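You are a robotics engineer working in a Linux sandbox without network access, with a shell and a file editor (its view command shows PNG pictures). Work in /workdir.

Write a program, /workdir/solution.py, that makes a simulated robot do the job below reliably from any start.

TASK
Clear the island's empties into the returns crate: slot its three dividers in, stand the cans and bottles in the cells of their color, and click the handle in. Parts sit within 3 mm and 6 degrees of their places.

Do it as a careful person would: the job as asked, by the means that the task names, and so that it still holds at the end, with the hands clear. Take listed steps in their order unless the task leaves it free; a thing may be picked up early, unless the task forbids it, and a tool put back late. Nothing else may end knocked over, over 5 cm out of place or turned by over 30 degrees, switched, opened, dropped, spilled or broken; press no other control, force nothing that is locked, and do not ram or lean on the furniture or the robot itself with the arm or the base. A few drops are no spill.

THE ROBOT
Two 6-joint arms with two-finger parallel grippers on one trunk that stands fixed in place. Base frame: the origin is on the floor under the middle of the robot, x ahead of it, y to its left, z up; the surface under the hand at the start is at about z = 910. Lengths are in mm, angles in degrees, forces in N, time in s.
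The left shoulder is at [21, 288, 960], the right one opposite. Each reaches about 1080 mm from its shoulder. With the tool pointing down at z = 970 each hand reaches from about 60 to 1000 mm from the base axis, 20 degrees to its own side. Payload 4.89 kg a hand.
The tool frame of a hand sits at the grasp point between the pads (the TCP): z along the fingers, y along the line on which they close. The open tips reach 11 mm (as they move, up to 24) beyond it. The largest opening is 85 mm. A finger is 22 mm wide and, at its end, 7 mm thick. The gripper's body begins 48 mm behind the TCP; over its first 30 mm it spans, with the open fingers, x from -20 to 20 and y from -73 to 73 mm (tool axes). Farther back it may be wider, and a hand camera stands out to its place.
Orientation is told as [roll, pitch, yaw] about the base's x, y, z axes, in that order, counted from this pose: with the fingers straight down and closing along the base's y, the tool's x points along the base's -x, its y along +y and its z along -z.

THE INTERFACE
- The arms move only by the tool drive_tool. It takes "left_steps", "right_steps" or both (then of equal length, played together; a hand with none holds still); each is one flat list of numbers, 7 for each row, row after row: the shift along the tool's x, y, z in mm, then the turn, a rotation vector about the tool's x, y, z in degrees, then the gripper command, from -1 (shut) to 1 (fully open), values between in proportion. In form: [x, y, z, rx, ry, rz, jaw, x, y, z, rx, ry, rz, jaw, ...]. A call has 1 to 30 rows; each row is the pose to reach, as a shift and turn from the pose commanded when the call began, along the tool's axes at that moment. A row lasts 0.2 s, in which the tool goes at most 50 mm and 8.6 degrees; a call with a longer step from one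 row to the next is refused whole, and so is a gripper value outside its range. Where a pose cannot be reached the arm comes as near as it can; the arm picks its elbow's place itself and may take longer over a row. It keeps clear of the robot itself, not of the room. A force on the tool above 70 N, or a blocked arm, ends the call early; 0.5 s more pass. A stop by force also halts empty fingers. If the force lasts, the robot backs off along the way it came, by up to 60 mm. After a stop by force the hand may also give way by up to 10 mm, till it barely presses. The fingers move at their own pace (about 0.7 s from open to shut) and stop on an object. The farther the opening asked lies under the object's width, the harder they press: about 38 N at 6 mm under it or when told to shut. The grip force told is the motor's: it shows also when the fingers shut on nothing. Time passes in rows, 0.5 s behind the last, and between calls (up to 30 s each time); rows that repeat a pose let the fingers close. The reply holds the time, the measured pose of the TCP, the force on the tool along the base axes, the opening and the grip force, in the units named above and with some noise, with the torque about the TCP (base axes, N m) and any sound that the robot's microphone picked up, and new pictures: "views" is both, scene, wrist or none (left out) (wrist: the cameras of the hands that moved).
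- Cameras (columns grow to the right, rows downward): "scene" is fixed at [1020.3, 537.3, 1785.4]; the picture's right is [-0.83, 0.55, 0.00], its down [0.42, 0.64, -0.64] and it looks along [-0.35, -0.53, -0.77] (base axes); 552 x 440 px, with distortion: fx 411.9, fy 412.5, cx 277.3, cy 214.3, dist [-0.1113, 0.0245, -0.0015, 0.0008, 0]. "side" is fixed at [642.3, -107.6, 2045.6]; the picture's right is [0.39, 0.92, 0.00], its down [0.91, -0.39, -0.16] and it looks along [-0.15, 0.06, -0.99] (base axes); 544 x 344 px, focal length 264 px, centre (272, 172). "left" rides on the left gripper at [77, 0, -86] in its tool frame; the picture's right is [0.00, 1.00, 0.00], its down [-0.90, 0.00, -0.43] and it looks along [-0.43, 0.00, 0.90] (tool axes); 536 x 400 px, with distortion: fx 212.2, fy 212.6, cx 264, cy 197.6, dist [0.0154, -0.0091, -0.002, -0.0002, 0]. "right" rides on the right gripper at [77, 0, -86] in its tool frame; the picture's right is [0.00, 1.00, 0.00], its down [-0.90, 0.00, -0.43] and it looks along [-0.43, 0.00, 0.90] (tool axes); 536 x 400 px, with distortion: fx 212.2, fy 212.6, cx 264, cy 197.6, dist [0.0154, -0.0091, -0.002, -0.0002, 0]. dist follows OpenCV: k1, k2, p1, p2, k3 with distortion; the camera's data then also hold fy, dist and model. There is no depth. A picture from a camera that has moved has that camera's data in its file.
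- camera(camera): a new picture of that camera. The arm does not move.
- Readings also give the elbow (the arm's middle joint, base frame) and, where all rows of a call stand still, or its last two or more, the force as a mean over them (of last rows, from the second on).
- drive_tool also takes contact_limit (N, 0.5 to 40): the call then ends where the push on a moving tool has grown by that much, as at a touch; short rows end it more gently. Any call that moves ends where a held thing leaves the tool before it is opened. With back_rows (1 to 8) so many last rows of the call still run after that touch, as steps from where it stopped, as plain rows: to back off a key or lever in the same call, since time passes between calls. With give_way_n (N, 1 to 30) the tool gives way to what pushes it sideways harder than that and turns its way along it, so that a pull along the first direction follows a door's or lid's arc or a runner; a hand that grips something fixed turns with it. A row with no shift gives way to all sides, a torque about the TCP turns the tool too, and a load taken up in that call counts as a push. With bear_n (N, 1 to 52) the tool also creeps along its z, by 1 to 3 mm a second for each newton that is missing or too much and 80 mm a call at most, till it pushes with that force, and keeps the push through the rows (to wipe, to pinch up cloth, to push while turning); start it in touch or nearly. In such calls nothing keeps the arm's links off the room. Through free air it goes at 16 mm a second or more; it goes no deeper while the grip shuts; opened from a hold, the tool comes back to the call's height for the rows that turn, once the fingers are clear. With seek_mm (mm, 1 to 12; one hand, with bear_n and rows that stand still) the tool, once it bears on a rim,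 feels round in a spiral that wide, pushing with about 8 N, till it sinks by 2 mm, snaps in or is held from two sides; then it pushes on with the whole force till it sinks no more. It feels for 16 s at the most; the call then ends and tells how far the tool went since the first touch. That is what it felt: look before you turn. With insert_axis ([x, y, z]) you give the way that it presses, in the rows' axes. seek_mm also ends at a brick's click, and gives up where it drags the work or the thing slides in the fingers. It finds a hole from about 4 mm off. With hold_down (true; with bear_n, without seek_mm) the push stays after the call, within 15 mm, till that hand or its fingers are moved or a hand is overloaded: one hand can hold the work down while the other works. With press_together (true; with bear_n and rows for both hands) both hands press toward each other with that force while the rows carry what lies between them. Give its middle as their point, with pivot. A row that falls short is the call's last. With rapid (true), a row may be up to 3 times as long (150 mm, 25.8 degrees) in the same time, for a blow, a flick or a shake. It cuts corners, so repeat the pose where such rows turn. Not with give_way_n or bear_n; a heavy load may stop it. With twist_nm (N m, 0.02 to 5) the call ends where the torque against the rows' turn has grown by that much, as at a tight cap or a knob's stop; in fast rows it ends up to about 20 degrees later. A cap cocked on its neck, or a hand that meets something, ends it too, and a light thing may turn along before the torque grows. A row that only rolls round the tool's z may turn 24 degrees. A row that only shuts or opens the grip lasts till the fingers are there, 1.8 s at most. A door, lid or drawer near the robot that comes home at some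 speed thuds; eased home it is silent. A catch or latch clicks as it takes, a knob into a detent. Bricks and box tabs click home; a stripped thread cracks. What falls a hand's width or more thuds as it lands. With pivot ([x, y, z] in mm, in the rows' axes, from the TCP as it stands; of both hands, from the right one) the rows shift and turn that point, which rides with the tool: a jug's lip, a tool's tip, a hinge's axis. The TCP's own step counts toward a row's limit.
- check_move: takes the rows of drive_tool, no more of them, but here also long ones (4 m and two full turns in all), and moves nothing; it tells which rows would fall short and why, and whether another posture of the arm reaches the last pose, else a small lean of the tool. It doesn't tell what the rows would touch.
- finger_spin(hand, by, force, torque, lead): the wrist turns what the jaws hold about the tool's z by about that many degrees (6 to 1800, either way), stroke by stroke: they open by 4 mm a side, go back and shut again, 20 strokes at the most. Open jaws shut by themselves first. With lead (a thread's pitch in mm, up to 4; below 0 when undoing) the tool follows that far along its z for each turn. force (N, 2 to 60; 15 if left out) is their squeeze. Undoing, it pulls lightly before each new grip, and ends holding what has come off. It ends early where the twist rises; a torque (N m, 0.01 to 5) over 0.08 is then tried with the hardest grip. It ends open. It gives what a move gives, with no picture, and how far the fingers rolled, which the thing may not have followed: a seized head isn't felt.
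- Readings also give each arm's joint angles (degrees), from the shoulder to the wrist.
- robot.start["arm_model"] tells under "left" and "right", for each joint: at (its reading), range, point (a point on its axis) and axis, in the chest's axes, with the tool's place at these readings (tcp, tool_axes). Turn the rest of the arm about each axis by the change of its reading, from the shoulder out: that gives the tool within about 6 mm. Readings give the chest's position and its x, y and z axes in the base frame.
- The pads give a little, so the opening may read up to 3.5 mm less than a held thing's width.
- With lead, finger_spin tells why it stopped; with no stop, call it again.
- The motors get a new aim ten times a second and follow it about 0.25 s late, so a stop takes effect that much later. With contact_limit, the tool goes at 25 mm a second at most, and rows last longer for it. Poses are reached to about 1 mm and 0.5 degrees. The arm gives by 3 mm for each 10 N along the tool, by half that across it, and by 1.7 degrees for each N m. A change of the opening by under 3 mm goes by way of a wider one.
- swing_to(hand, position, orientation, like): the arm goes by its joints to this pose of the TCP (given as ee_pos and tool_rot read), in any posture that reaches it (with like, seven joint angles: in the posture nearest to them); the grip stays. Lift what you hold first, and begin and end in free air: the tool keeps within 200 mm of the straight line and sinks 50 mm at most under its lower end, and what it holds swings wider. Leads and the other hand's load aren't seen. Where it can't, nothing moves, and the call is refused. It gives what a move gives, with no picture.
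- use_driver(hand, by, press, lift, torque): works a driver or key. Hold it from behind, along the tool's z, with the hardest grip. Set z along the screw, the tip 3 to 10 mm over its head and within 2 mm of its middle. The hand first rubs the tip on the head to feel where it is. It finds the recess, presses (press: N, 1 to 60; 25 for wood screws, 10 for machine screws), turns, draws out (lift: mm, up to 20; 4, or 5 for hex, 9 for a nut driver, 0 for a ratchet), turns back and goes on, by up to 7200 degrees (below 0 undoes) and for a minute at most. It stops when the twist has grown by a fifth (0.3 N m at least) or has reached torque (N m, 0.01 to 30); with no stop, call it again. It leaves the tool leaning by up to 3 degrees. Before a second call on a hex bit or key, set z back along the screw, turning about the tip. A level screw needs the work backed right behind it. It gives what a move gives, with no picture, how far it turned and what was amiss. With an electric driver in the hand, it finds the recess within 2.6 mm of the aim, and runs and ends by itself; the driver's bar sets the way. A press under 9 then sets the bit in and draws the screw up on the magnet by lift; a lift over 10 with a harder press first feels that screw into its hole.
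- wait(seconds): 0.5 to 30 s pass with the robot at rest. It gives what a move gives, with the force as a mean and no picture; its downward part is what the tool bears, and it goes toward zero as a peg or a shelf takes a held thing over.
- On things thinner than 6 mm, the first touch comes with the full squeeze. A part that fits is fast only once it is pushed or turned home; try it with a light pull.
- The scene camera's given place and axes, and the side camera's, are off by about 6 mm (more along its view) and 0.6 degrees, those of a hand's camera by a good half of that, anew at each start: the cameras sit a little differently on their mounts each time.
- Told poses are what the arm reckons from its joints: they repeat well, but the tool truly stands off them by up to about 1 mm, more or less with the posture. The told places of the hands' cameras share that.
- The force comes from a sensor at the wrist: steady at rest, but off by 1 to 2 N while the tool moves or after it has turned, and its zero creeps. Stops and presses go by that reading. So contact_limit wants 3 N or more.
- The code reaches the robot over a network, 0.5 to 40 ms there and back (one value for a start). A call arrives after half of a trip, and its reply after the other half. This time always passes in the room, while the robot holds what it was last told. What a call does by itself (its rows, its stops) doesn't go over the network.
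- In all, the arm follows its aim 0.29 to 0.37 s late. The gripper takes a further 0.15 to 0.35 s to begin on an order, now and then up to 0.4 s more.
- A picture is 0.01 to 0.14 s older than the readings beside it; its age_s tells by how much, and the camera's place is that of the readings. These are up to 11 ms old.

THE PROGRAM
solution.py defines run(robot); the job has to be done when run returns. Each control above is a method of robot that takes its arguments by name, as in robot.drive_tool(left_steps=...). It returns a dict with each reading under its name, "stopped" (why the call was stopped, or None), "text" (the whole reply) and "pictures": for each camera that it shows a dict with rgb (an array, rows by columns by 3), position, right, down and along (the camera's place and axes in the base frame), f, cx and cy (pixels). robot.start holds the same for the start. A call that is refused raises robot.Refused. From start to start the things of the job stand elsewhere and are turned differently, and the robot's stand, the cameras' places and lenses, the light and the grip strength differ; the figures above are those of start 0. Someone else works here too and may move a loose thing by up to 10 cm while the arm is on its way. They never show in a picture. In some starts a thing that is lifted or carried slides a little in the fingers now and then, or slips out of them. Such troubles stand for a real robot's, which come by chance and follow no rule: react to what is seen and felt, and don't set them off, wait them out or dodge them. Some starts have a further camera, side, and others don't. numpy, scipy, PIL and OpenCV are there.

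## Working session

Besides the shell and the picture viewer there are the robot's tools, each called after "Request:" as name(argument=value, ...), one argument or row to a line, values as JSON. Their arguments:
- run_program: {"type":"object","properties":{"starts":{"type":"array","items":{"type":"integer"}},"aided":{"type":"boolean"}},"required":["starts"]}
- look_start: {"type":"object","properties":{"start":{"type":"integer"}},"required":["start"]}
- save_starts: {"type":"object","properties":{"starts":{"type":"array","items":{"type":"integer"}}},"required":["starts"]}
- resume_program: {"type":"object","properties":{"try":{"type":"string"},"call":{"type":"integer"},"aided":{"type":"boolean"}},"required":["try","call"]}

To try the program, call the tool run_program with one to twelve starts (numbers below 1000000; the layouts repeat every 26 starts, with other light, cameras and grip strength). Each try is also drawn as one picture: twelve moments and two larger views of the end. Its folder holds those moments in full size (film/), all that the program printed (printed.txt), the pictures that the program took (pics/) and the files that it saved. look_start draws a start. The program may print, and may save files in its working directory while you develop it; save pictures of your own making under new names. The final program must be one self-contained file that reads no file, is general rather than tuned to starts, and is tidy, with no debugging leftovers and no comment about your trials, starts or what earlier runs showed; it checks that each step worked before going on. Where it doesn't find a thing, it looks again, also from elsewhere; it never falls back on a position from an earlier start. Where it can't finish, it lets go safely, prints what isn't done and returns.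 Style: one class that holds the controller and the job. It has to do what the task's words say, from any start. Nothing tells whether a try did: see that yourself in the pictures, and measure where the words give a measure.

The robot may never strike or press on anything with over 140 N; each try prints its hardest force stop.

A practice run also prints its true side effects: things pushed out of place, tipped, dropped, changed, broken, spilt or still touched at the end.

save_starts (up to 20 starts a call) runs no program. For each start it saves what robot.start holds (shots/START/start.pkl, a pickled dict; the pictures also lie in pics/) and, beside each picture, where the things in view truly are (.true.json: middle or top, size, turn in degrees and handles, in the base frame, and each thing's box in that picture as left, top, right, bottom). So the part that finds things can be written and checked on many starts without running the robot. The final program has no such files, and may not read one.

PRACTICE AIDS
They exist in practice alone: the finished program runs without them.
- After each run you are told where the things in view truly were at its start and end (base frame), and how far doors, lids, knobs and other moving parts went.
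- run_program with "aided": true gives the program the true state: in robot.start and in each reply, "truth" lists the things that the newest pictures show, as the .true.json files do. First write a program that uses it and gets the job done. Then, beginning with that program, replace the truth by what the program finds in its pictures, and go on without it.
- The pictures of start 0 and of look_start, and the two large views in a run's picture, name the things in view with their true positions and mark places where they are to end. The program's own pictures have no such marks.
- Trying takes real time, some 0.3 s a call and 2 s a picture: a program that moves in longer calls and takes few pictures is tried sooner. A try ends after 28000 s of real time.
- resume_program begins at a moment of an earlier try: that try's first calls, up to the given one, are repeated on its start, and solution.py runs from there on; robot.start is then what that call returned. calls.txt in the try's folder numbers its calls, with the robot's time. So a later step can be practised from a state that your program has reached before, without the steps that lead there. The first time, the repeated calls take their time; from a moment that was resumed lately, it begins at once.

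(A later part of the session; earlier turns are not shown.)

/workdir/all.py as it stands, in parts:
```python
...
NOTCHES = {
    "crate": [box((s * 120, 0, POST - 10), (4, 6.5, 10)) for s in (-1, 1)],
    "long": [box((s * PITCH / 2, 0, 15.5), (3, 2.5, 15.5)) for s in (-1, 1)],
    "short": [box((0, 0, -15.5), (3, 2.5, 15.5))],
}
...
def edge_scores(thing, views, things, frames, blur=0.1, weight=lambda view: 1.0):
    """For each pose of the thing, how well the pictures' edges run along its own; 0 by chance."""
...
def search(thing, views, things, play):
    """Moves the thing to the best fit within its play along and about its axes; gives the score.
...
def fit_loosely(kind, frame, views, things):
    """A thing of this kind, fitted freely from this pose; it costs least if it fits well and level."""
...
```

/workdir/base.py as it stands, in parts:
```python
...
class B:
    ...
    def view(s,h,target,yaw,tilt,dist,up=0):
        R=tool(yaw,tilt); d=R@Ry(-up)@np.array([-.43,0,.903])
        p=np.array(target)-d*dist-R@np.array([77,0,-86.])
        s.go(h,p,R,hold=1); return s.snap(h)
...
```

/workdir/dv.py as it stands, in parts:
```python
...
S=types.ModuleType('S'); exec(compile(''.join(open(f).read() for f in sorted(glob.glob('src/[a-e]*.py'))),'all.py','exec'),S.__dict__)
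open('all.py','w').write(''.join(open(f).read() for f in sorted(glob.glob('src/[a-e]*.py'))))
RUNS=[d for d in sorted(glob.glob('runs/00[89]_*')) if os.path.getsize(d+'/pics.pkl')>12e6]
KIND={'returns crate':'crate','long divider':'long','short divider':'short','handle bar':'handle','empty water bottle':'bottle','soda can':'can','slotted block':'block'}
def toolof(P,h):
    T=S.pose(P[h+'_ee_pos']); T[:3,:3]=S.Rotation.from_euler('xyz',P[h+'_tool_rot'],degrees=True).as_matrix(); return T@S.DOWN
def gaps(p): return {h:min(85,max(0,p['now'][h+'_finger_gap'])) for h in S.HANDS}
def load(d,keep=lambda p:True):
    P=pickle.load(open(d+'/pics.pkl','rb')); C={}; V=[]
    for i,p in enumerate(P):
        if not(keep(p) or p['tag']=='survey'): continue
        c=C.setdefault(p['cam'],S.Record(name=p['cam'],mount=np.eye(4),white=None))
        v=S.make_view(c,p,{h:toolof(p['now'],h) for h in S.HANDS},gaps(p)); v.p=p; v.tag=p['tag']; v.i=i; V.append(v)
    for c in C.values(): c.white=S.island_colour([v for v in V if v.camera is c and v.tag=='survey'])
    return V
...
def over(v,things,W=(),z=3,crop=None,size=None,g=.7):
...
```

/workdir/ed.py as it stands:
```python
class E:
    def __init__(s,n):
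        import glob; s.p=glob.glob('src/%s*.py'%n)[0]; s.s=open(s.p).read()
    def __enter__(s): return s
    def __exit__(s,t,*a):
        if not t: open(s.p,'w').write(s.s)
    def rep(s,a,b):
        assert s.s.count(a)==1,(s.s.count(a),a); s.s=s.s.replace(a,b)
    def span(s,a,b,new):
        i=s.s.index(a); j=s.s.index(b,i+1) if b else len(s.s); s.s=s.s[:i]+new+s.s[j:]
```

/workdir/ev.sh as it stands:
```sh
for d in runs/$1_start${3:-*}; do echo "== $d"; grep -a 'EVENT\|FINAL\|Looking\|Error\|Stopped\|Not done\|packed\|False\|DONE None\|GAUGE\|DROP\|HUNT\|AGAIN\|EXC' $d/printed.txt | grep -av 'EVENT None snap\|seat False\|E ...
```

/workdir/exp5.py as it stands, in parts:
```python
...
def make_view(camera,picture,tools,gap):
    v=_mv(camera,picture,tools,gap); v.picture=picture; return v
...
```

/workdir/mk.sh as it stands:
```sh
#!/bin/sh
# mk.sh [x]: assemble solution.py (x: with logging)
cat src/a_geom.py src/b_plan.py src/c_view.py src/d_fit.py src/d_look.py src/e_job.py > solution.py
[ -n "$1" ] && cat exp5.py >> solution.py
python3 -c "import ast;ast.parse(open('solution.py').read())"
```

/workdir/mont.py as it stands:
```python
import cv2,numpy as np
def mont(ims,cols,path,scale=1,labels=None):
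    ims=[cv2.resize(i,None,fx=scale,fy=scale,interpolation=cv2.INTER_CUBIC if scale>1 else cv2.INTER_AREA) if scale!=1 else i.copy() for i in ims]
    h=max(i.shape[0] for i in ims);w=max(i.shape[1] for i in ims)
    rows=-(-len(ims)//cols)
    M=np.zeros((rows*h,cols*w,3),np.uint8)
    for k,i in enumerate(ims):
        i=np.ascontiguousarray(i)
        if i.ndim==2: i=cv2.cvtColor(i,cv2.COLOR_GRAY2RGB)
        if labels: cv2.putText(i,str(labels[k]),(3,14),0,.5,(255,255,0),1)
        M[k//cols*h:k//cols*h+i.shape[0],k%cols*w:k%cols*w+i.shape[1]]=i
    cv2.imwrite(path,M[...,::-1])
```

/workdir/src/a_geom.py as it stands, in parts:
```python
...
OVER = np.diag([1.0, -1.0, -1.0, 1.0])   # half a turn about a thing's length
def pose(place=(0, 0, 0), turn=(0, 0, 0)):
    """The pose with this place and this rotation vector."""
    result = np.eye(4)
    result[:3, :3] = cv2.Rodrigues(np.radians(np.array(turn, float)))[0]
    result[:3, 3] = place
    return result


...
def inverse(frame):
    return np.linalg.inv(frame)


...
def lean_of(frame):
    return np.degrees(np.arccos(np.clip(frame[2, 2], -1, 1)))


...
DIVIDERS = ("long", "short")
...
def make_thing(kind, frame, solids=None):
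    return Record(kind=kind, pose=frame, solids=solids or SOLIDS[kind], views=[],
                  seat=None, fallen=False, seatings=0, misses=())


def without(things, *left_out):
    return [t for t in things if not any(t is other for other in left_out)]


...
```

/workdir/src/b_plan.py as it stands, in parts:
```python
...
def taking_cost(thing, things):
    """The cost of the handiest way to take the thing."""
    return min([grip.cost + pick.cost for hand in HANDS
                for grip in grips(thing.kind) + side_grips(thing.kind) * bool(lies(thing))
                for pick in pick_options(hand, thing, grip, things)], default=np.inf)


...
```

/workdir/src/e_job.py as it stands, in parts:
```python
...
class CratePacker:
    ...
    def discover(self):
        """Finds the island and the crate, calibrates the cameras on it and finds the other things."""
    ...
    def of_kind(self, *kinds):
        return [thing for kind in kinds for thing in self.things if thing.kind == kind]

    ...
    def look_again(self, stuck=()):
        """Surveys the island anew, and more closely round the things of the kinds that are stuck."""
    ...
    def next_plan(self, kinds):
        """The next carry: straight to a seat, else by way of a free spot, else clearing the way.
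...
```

```bash
cd /workdir; ls runs/025_start313/pics | grep png | tr '\n' ' '; echo; ls runs/025_start324/pics | grep png | tail -26 | tr '\n' ' '; f=$(ls runs/025_start313/pics/*.json | tail -1); head -c 900 $f
```

```text
000_left.png 000_right.png 000_scene.png 000_side.png 004_scene.png 005_side.png 006_left.png 008_left.png 011_left.png 013_right.png 016_right.png 018_right.png 023_left.png 025_left.png 030_left.png 033_left.png 037_right.png 040_right.png 043_right.png 048_right.png 051_right.png 055_right.png 064_scene.png 065_side.png 066_left.png 068_left.png 070_left.png 074_right.png 077_right.png 079_right.png 083_right.png 085_right.png 089_right.png 092_right.png 095_right.png 108_scene.png 109_side.png 110_left.png 112_left.png 114_left.png 117_right.png 120_right.png 122_right.png 126_right.png 128_right.png 132_right.png 134_right.png 138_left.png 140_left.png 144_right.png 146_right.png 149_left.png 152_scene.png 153_side.png 154_left.png 156_left.png 158_left.png 160_right.png 162_right.png 164_right.png 169_right.png 171_right.png 174_right.png 177_right.png 180_left.png 182_left.png 186_right.png 188_right.png 191_left.png 194_scene.png 195_side.png 196_left.png 198_left.png 200_left.png 202_right.png 204_right.png 206_right.png 210_right.png 212_right.png 215_right.png 217_right.png 221_left.png 223_left.png 226_right.png 229_right.png 232_left.png 
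135_left.png 144_left.png 150_left.png 154_left.png 157_left.png 160_right.png 163_left.png 167_right.png 170_left.png 174_right.png 177_left.png 181_right.png 184_left.png 187_right.png 191_left.png 194_right.png 197_left.png 201_right.png 204_left.png 207_right.png 211_left.png 214_right.png 217_left.png 221_right.png 224_left.png 227_right.png {"position": [401.4, -35.9, 1168.4], "right": [-0.2783, 0.7415, -0.6105], "down": [0.4073, 0.6668, 0.6242], "along": [0.8699, -0.0749, -0.4876], "f": 212.2, "cx": 264.0, "cy": 197.6, "fy": 212.6, "dist": [0.0154, -0.0091, -0.002, -0.0002, 0], "model": "radial", "age_s": 0.047}
```

View /workdir/runs/025_start313/film.png

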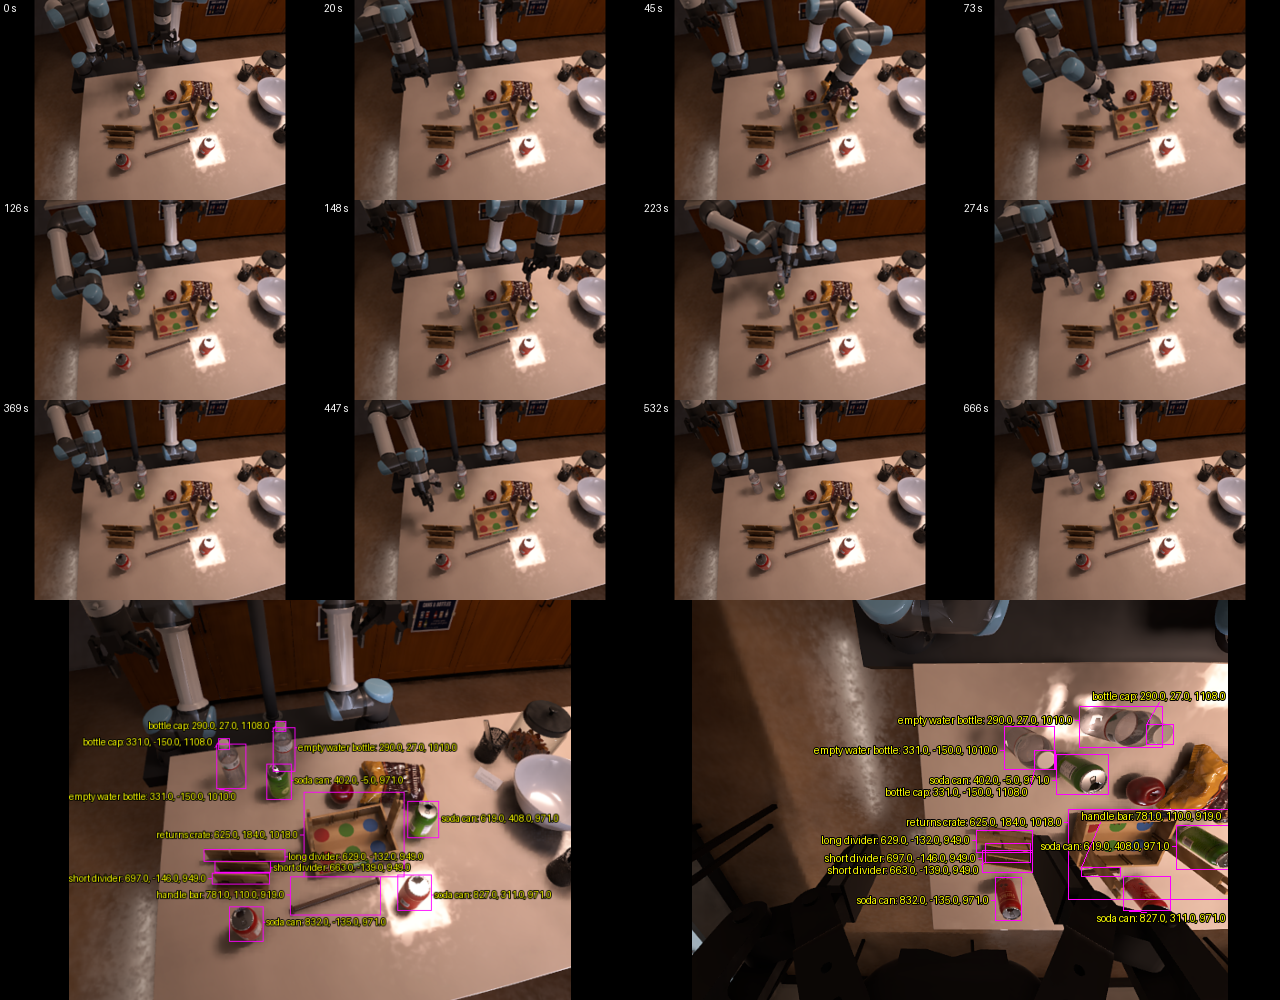

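```bash
cd /workdir && cat > rp.py <<'E'
# replay of a plain run's pictures through the perception
from dv import *
import json
np.set_printoptions(suppress=True,precision=1,linewidth=200)
def campose(j):
    T=S.pose(j['position']); T[:3,:3]=S.Rotation.from_matrix(np.transpose([j['right'],j['down'],j['along']])).as_matrix(); return T
class R(S.CratePacker):
    def __init__(s,d):
        F=sorted(glob.glob(d+'/pics/*.png')); first=[f for f in F if '/000_' in f]; s.F=F[len(first):]; s.T=dict(S.PARK); s.k=0
        s.M={}
        for h in S.HANDS:
            s.M[h]=S.inverse(S.DOWN)@campose(json.load(open(d+'/pics/000_%s.json'%h))); s.M[h][:3,3]=S.EYE
        super().__init__(S.Record(start={'pictures':{f.split('_')[-1][:-4]:0 for f in sorted(first,key=lambda f:'scene' not in f)}}))
    def tool(s,h): return s.T[h]
    def snap(s,c=None,gap=85):
        f=s.F[s.k]; s.k+=1; c=f.split('_')[-1][:-4]; j=f[:-3]+'json'
        p=json.load(open(j if os.path.exists(j) else os.path.dirname(f)+'/000_%s.json'%c)); p['rgb']=cv2.imread(f)[:,:,::-1]; s.T=dict(S.PARK)
        if c in S.HANDS: s.T[c]=campose(p)@S.inverse(s.M[c])
        v=S.make_view(s.cameras[c],p,s.T,dict(left=gap,right=gap)); v.p=p; v.f=os.path.basename(f); return v
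    def goto(s,n): s.k=[i for i,f in enumerate(s.F) if '/%03d_'%n in f][0]
    def overview(s,hands=S.HANDS): return [s.snap() for _ in range(len(s.cameras)-2+3*len(hands))]
    def look_at(s,*a): return s.snap()
    def state(s): print(*('%s%s/%.0f'%(t.kind,t.pose[:3,3].round(),S.lean_of(t.pose)) for t in s.things))
E
cat > n12.py <<'E'
from rp import *
r=R('runs/025_start313'); r.discover(); r.state()
t=r.of_kind('long')[0]; t.fallen=True; r.goto(64); r.look_again(); r.state()
t=r.of_kind('long')[0]; print(t.pose,[v.f for v in t.views],S.taking_cost(t,r.things))
for flip in (np.eye(4),S.OVER):
    u=S.fit_loosely('long',t.pose@flip,t.views,S.without(r.things,t,r.things[-1])); print(round(S.lean_of(u.pose)),u.cost,u.pose[:3,3])
cv2.imwrite('v/a.png',np.vstack([over(v,[t],z=3,size=(1000,330)) for v in t.views])[:,:,::-1])
E
time python3 n12.py
```

```text
island[ 169. -398.  910.]/0 crate[625. 184. 910.]/0 block[ 674. -141.  910.]/0 long[ 629. -132.  949.]/0 short[ 663. -139.  949.]/0 short[ 697. -145.  949.]/0 red[827. 312. 971.]/0 red[ 832. -134.  971.]/0 green[402.  -3. 971.]/0 green[619. 408. 971.]/0 bottle[ 290.   28. 1010.]/0 bottle[ 511.  -48. 1010.]/0 handle[780. 112. 919.]/0 clutter[ 100. -700.  910.]/0
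island[ 169. -398.  910.]/0 crate[624. 184. 910.]/0 block[ 672. -141.  910.]/0 short[ 662. -139.  949.]/0 short[ 697. -146.  949.]/0 red[827. 312. 971.]/0 red[ 832. -135.  971.]/0 green[402.  -4. 971.]/0 green[619. 409. 971.]/0 bottle[ 290.   28. 1010.]/0 bottle[ 511.  -49. 1010.]/0 handle[780. 112. 919.]/0 long[ 629. -132.  949.]/180 clutter[ 100. -700.  910.]/0
[[   0.2    1.     0.   628.9]
 [   1.    -0.2    0.  -131.6]
 [   0.     0.    -1.   948.7]
 [   0.     0.     0.     1. ]] ['083_right.png', '085_right.png', '089_right.png'] inf
180 -0.670980207094251 [ 628.9 -131.6  948.7]
0 -0.6668764772159161 [ 628.9 -131.6  948.7]
real	1m0.393s
user	1m0.968s
sys	0m0.564s
```

View /workdir/v/a.png

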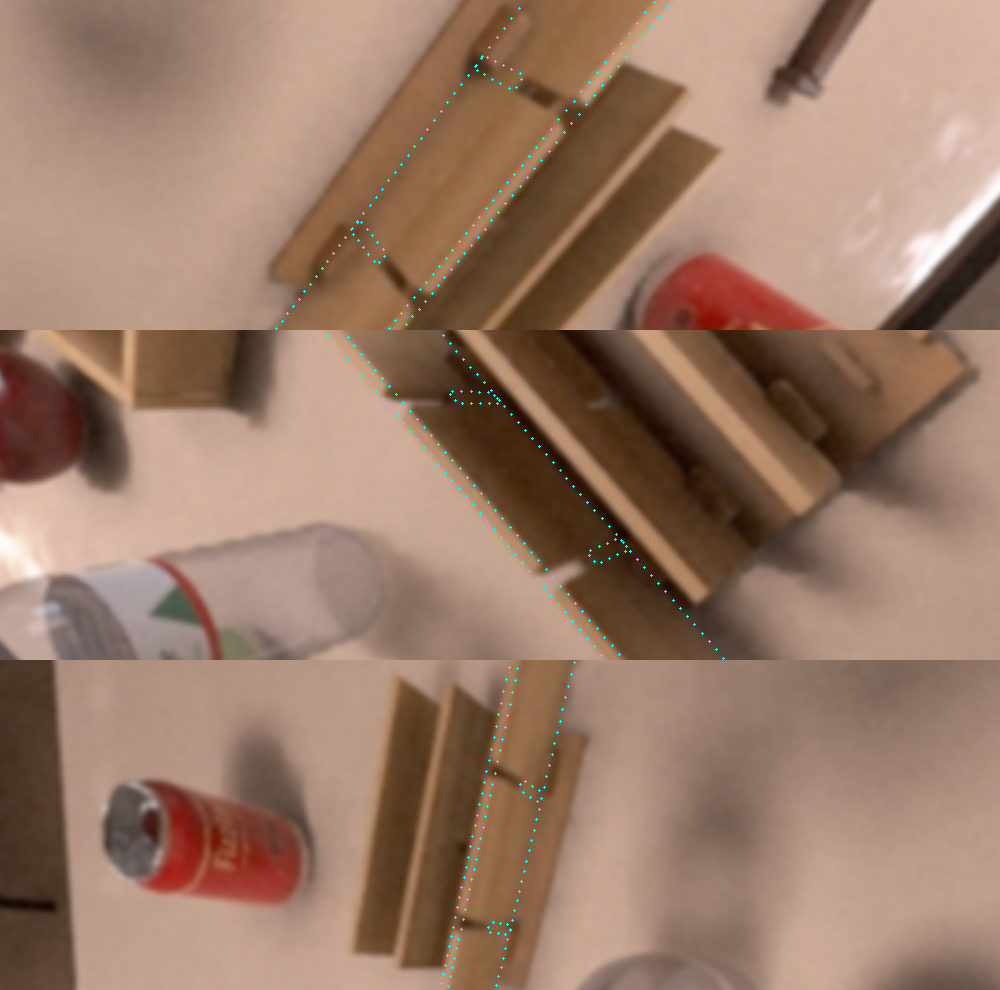

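```bash
cd /workdir; grep -a 'HUNT \(long\|short\) [0-9]* (' runs/0[12]*/printed.txt | cut -c6-190 | tail -14; cat > n12.py <<'E'
from rp import *
import re
def notch(t,V,W): return [S.edge_scores(S.make_thing('block',f,S.NOTCHES[t.kind]),V,W,f[None])[0].round(2) for f in (t.pose,t.pose@S.OVER)]
for d in sorted(glob.glob('runs/019*')+glob.glob('runs/02[0-4]*')):
    L=[l for l in open(d+'/printed.txt',errors='ignore') if re.search(r'HUNT (long|short) \d+ \(',l)] if os.path.exists(d+'/pics.pkl') else []
    if not L: continue
    P=pickle.load(open(d+'/pics.pkl','rb'))
    for l in L[:3]:
        I=[int(x) for x in re.findall(r'#(\d+)',l)]; k=l.split()[2]
        if max(I)+1>=len(P): continue
        V=[]
        for i in I+[max(I)+1]:
            p=P[i]; v=S.make_view(S.Record(name=p['cam'],mount=p['mount']),p,{h:toolof(p['now'],h) for h in S.HANDS},gaps(p)); v.p=p; V.append(v)
        W=wld(V.pop()); t=[t for t in W if t.kind==k][-1]
        print(d[5:],k,round(S.lean_of(t.pose)),*notch(t,V,S.without(W,t)))
r=R('runs/025_start313'); r.discover(); t=r.of_kind('long')[0]
for n in (83,126,169,210):
    r.goto(n); print(*notch(t,[r.snap() for _ in range(3)],S.without(r.things,t,r.things[-1])))
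E
time python3 n12.py
```

```text
013_start5/printed.txt:t232 HUNT long 3 ('long off [-0.3  1.1 -0.6] 0.1 tilt 37/36', array([ 677.1, -167.4,  956.9]), ['0.76 #26', '0.59 #27', '0.55 #28'])
013_start5/printed.txt:t385 HUNT long 3 ('long off [ 0.5  0.6 -2.1] -0.2 tilt 37/36', array([ 677.8, -168. ,  958.3]), ['0.69 #41', '0.43 #42', '0.67 #43'])
013_start5/printed.txt:t767 HUNT short 3 ('short off [ 0.2 -0.9  0.3] -0.1 tilt 0/0', array([ 620.8, -115.6,  940.7]), ['0.76 #78', '0.75 #79', '0.65 #80'])
013_start7/printed.txt:t256 HUNT long 3 ('long off [-0.1  0.1  1. ] -0.3 tilt 90/90', array([547. ,  -8.9, 912.1]), ['0.58 #26', '0.67 #27', '0.36 #28'])
013_start7/printed.txt:t339 HUNT long 3 ('long off [0.2 0.2 0.8] -0.0 tilt 90/90', array([546.8,  -9.3, 912.2]), ['0.61 #37', '0.65 #38', '0.48 #39'])
013_start7/printed.txt:t484 HUNT long 3 ('long off [0.1 0.1 0.7] -0.2 tilt 90/90', array([546.7,  -9. , 911.9]), ['0.62 #54', '0.67 #55', '0.37 #56'])
013_start7/printed.txt:t627 HUNT long 3 ('long off [0.1 0.2 0.8] -0.0 tilt 90/90', array([546.7,  -9.2, 912.2]), ['0.61 #71', '0.66 #72', '0.47 #73'])
013_start9/printed.txt:t316 HUNT short 3 ('short off [-0.2 -0.3 -0.6] 0.0 tilt 0/0', array([ 711.6, -284. ,  949.6]), ['0.76 #30', '0.66 #31', '0.77 #32'])
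016_start105/printed.txt:t336 HUNT short 6 ('short off [-0.3 -0.  -0.1] 0.5 tilt 0/0', array([ 652. , -122.7,  949.1]), ['0.70 #33', '0.75 #34', '0.65 #35'])
016_start107/printed.txt:t326 HUNT short 3 ('short off [ 0.8 -0.2  0.9] 0.4 tilt 0/0', array([ 725.5, -152.7,  948.1]), ['0.69 #30', '0.74 #31', '0.75 #32'])
016_start108/printed.txt:t364 HUNT short 3 ('short off [ 0.2 -1.1 -0.1] 0.2 tilt 90/91', array([ 660.9, -279.1,  927.1]), ['0.60 #34', '0.62 #35', '0.60 #36'])
016_start113/printed.txt:t313 HUNT short 3 ('short off [-0.7  0.2  0. ] -0.4 tilt 11/11', array([ 706.4,  -48.6, 1001.9]), ['0.54 #30', '0.71 #31', '0.62 #32'])
024_start295/printed.txt:t273 HUNT short 3 ('short off [ 0.3 -0.1 -0.8] 0.5 tilt 54/53', array([ 675.7, -284. ,  944.6]), ['0.74 #30', '0.65 #31', '0.73 #32'])
024_start295/printed.txt:t368 HUNT short 3 ('short off [ 0.3 -0.1 -0.6] 0.6 tilt 54/54', array([ 675.5, -284.1,  944.4]), ['0.74 #41', '0.75 #42', '0.77 #43'])
024_start295 short 53 0.6 -0.16
024_start295 short 54 0.63 -0.15
0.41 0.07
0.38 0.06
0.39 0.06
0.39 0.05
real	0m34.367s
user	0m32.267s
sys	0m0.714s
```

```bash
cd /workdir && sed -i "s#glob.glob('runs/019\*')+glob.glob('runs/02\[0-4\]\*')#glob.glob('runs/01[2-6]*')#; /^r=R/,\$d; s/L\[:3\]/L[:1]+L[1:][-1:]/" n12.py && time python3 n12.py 2>&1 | tail -30
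```

```text
013_start0 short 41 -0.15 -0.07
013_start1 short 91 0.52 -0.06
013_start11 short 0 0.06 -0.13
013_start12 short 27 -0.01 -0.11
013_start2 long 95 0.61 -0.09
013_start2 short 0 0.21 -0.08
013_start3 long 92 0.67 -0.07
013_start3 short 0 0.29 -0.08
013_start4 long 90 0.62 -0.05
013_start4 short 93 0.54 -0.03
013_start5 long 36 0.56 -0.05
013_start5 short 0 0.03 -0.14
013_start7 long 90 0.51 -0.05
013_start7 long 90 0.52 -0.02
013_start9 short 0 0.29 -0.11
016_start105 short 0 0.28 -0.19
016_start107 short 0 0.36 -0.16
016_start108 short 91 0.53 -0.07
016_start113 short 11 0.25 0.0
real	0m10.276s
user	0m2.950s
sys	0m1.575s
```

```bash
cd /workdir && cat > n13.py <<'E'
import sys; sys.path.insert(0,'.')
from ed import E
with E('d_l') as e:
    e.rep('''def fit_fallen(guess''','''def notch_score(kind, views, things, frame):
    """How well the notches of a divider in this pose show; they tell which edge is its upper one."""
    return edge_scores(make_thing("notches", frame, NOTCHES[kind]), views, things, frame[None])[0]


def fit_fallen(guess''')
    e.rep('''    if kind == "handle":
        best.pose = min(''','''    if kind in DIVIDERS:
        best.pose = max(best.pose, best.pose @ OVER, key=partial(notch_score, kind, views, things))
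    elif kind == "handle":
        best.pose = min(''')
with E('e') as e:
    e.rep('''        before, views = thing.pose, [v for v in thing.views if v.camera is view.camera] + [view]
        search(thing, views, self.things,''','''        before, views = thing.pose, thing.views + [view]
        own = [v for v in views if v.camera is view.camera]
        search(thing, own, self.things,''')
E
python3 n13.py; cat > n12.py <<'E'
from rp import *
r=R('runs/025_start313'); r.discover()
t=r.of_kind('long')[0]; t.fallen=True; r.goto(64); r.look_again(); r.state()
p=r.next_plan(('long',)); print(p.thing.kind,p.hand,p.cost,p.goal.seat)
E
python3 n12.py; ls runs/025_start314/pics | grep png | tail -75 | sed 's/.png//; s/_left/l/; s/_right/r/' | tr '\n' ' '
```

```text
island[ 169. -398.  910.]/0 crate[624. 184. 910.]/0 block[ 672. -141.  910.]/0 short[ 662. -139.  949.]/0 short[ 697. -146.  949.]/0 red[827. 312. 971.]/0 red[ 832. -135.  971.]/0 green[402.  -4. 971.]/0 green[619. 409. 971.]/0 bottle[ 290.   28. 1010.]/0 bottle[ 511.  -49. 1010.]/0 handle[780. 112. 919.]/0 long[ 629. -132.  949.]/0 clutter[ 100. -700.  910.]/0
long right 12.765910340298628 0
213l 216r 220r 237l 240l 250l 255l 258l 262l 270l 275l 279l 282l 290l 295l 299l 302l 308l 313l 317l 320l 327l 332l 336l 338l 340l 342l 346l 357l 360l 362l 364l 368r 371r 379_scene 380_side 381l 383l 385l 388r 390r 392r 396r 398r 401l 403l 405l 407l 412r 419l 421l 436l 450r 452r 455l 469r 471r 474l 487r 489r 508_scene 509_side 511l 513l 515l 518r 520r 522r 525l 527l 529l 531l 534l 541l 555l 
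```

View /workdir/runs/025_start314/film.png

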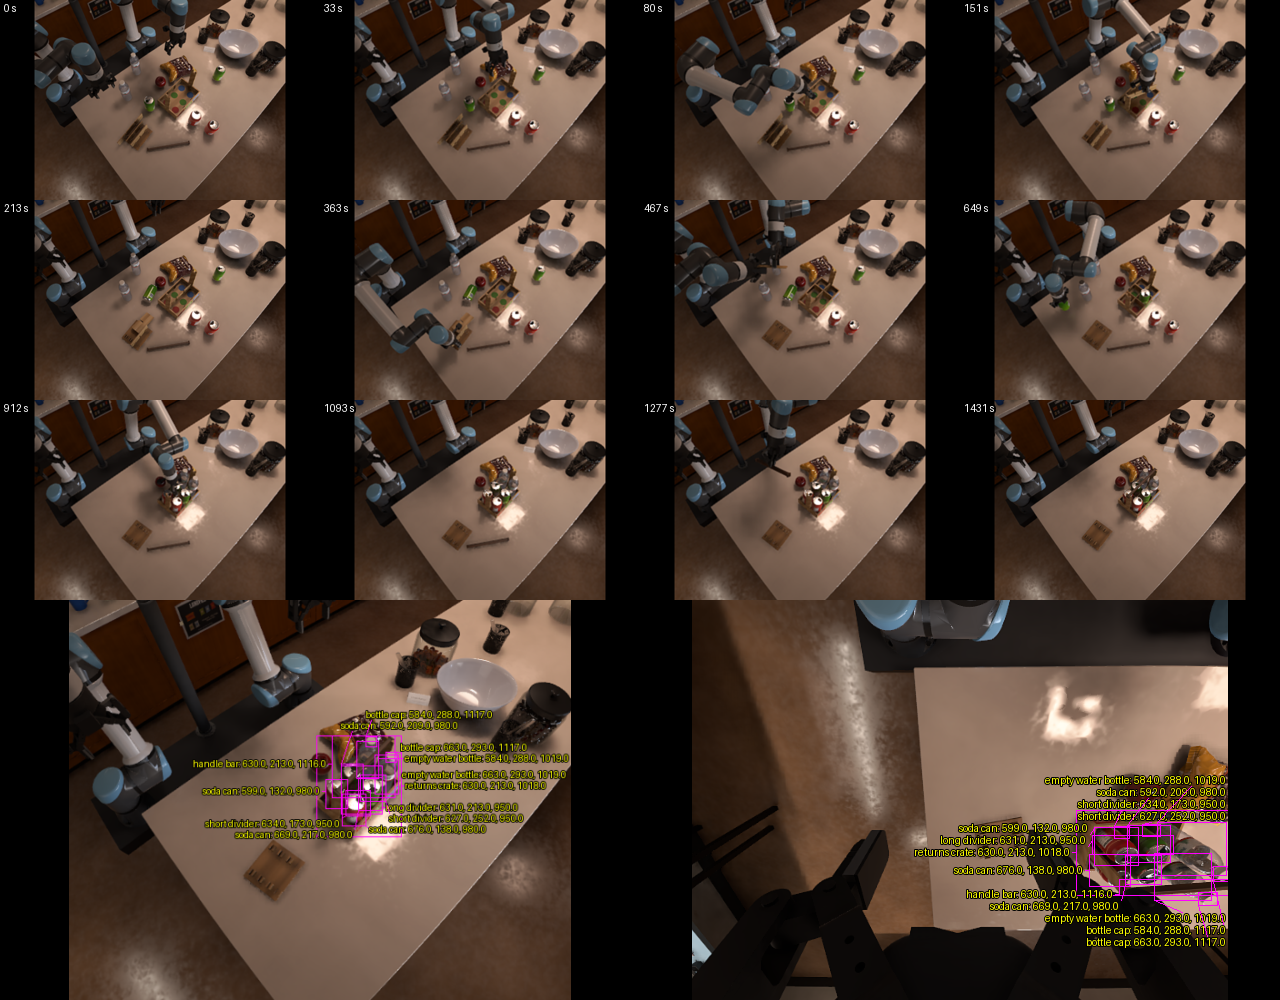

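```bash
cd /workdir && ./mk.sh && python3 lint.py && cp solution.py clean_v3.py
```

```text
unused __init__
unused local likely_poses score
unused local likely_poses score
```

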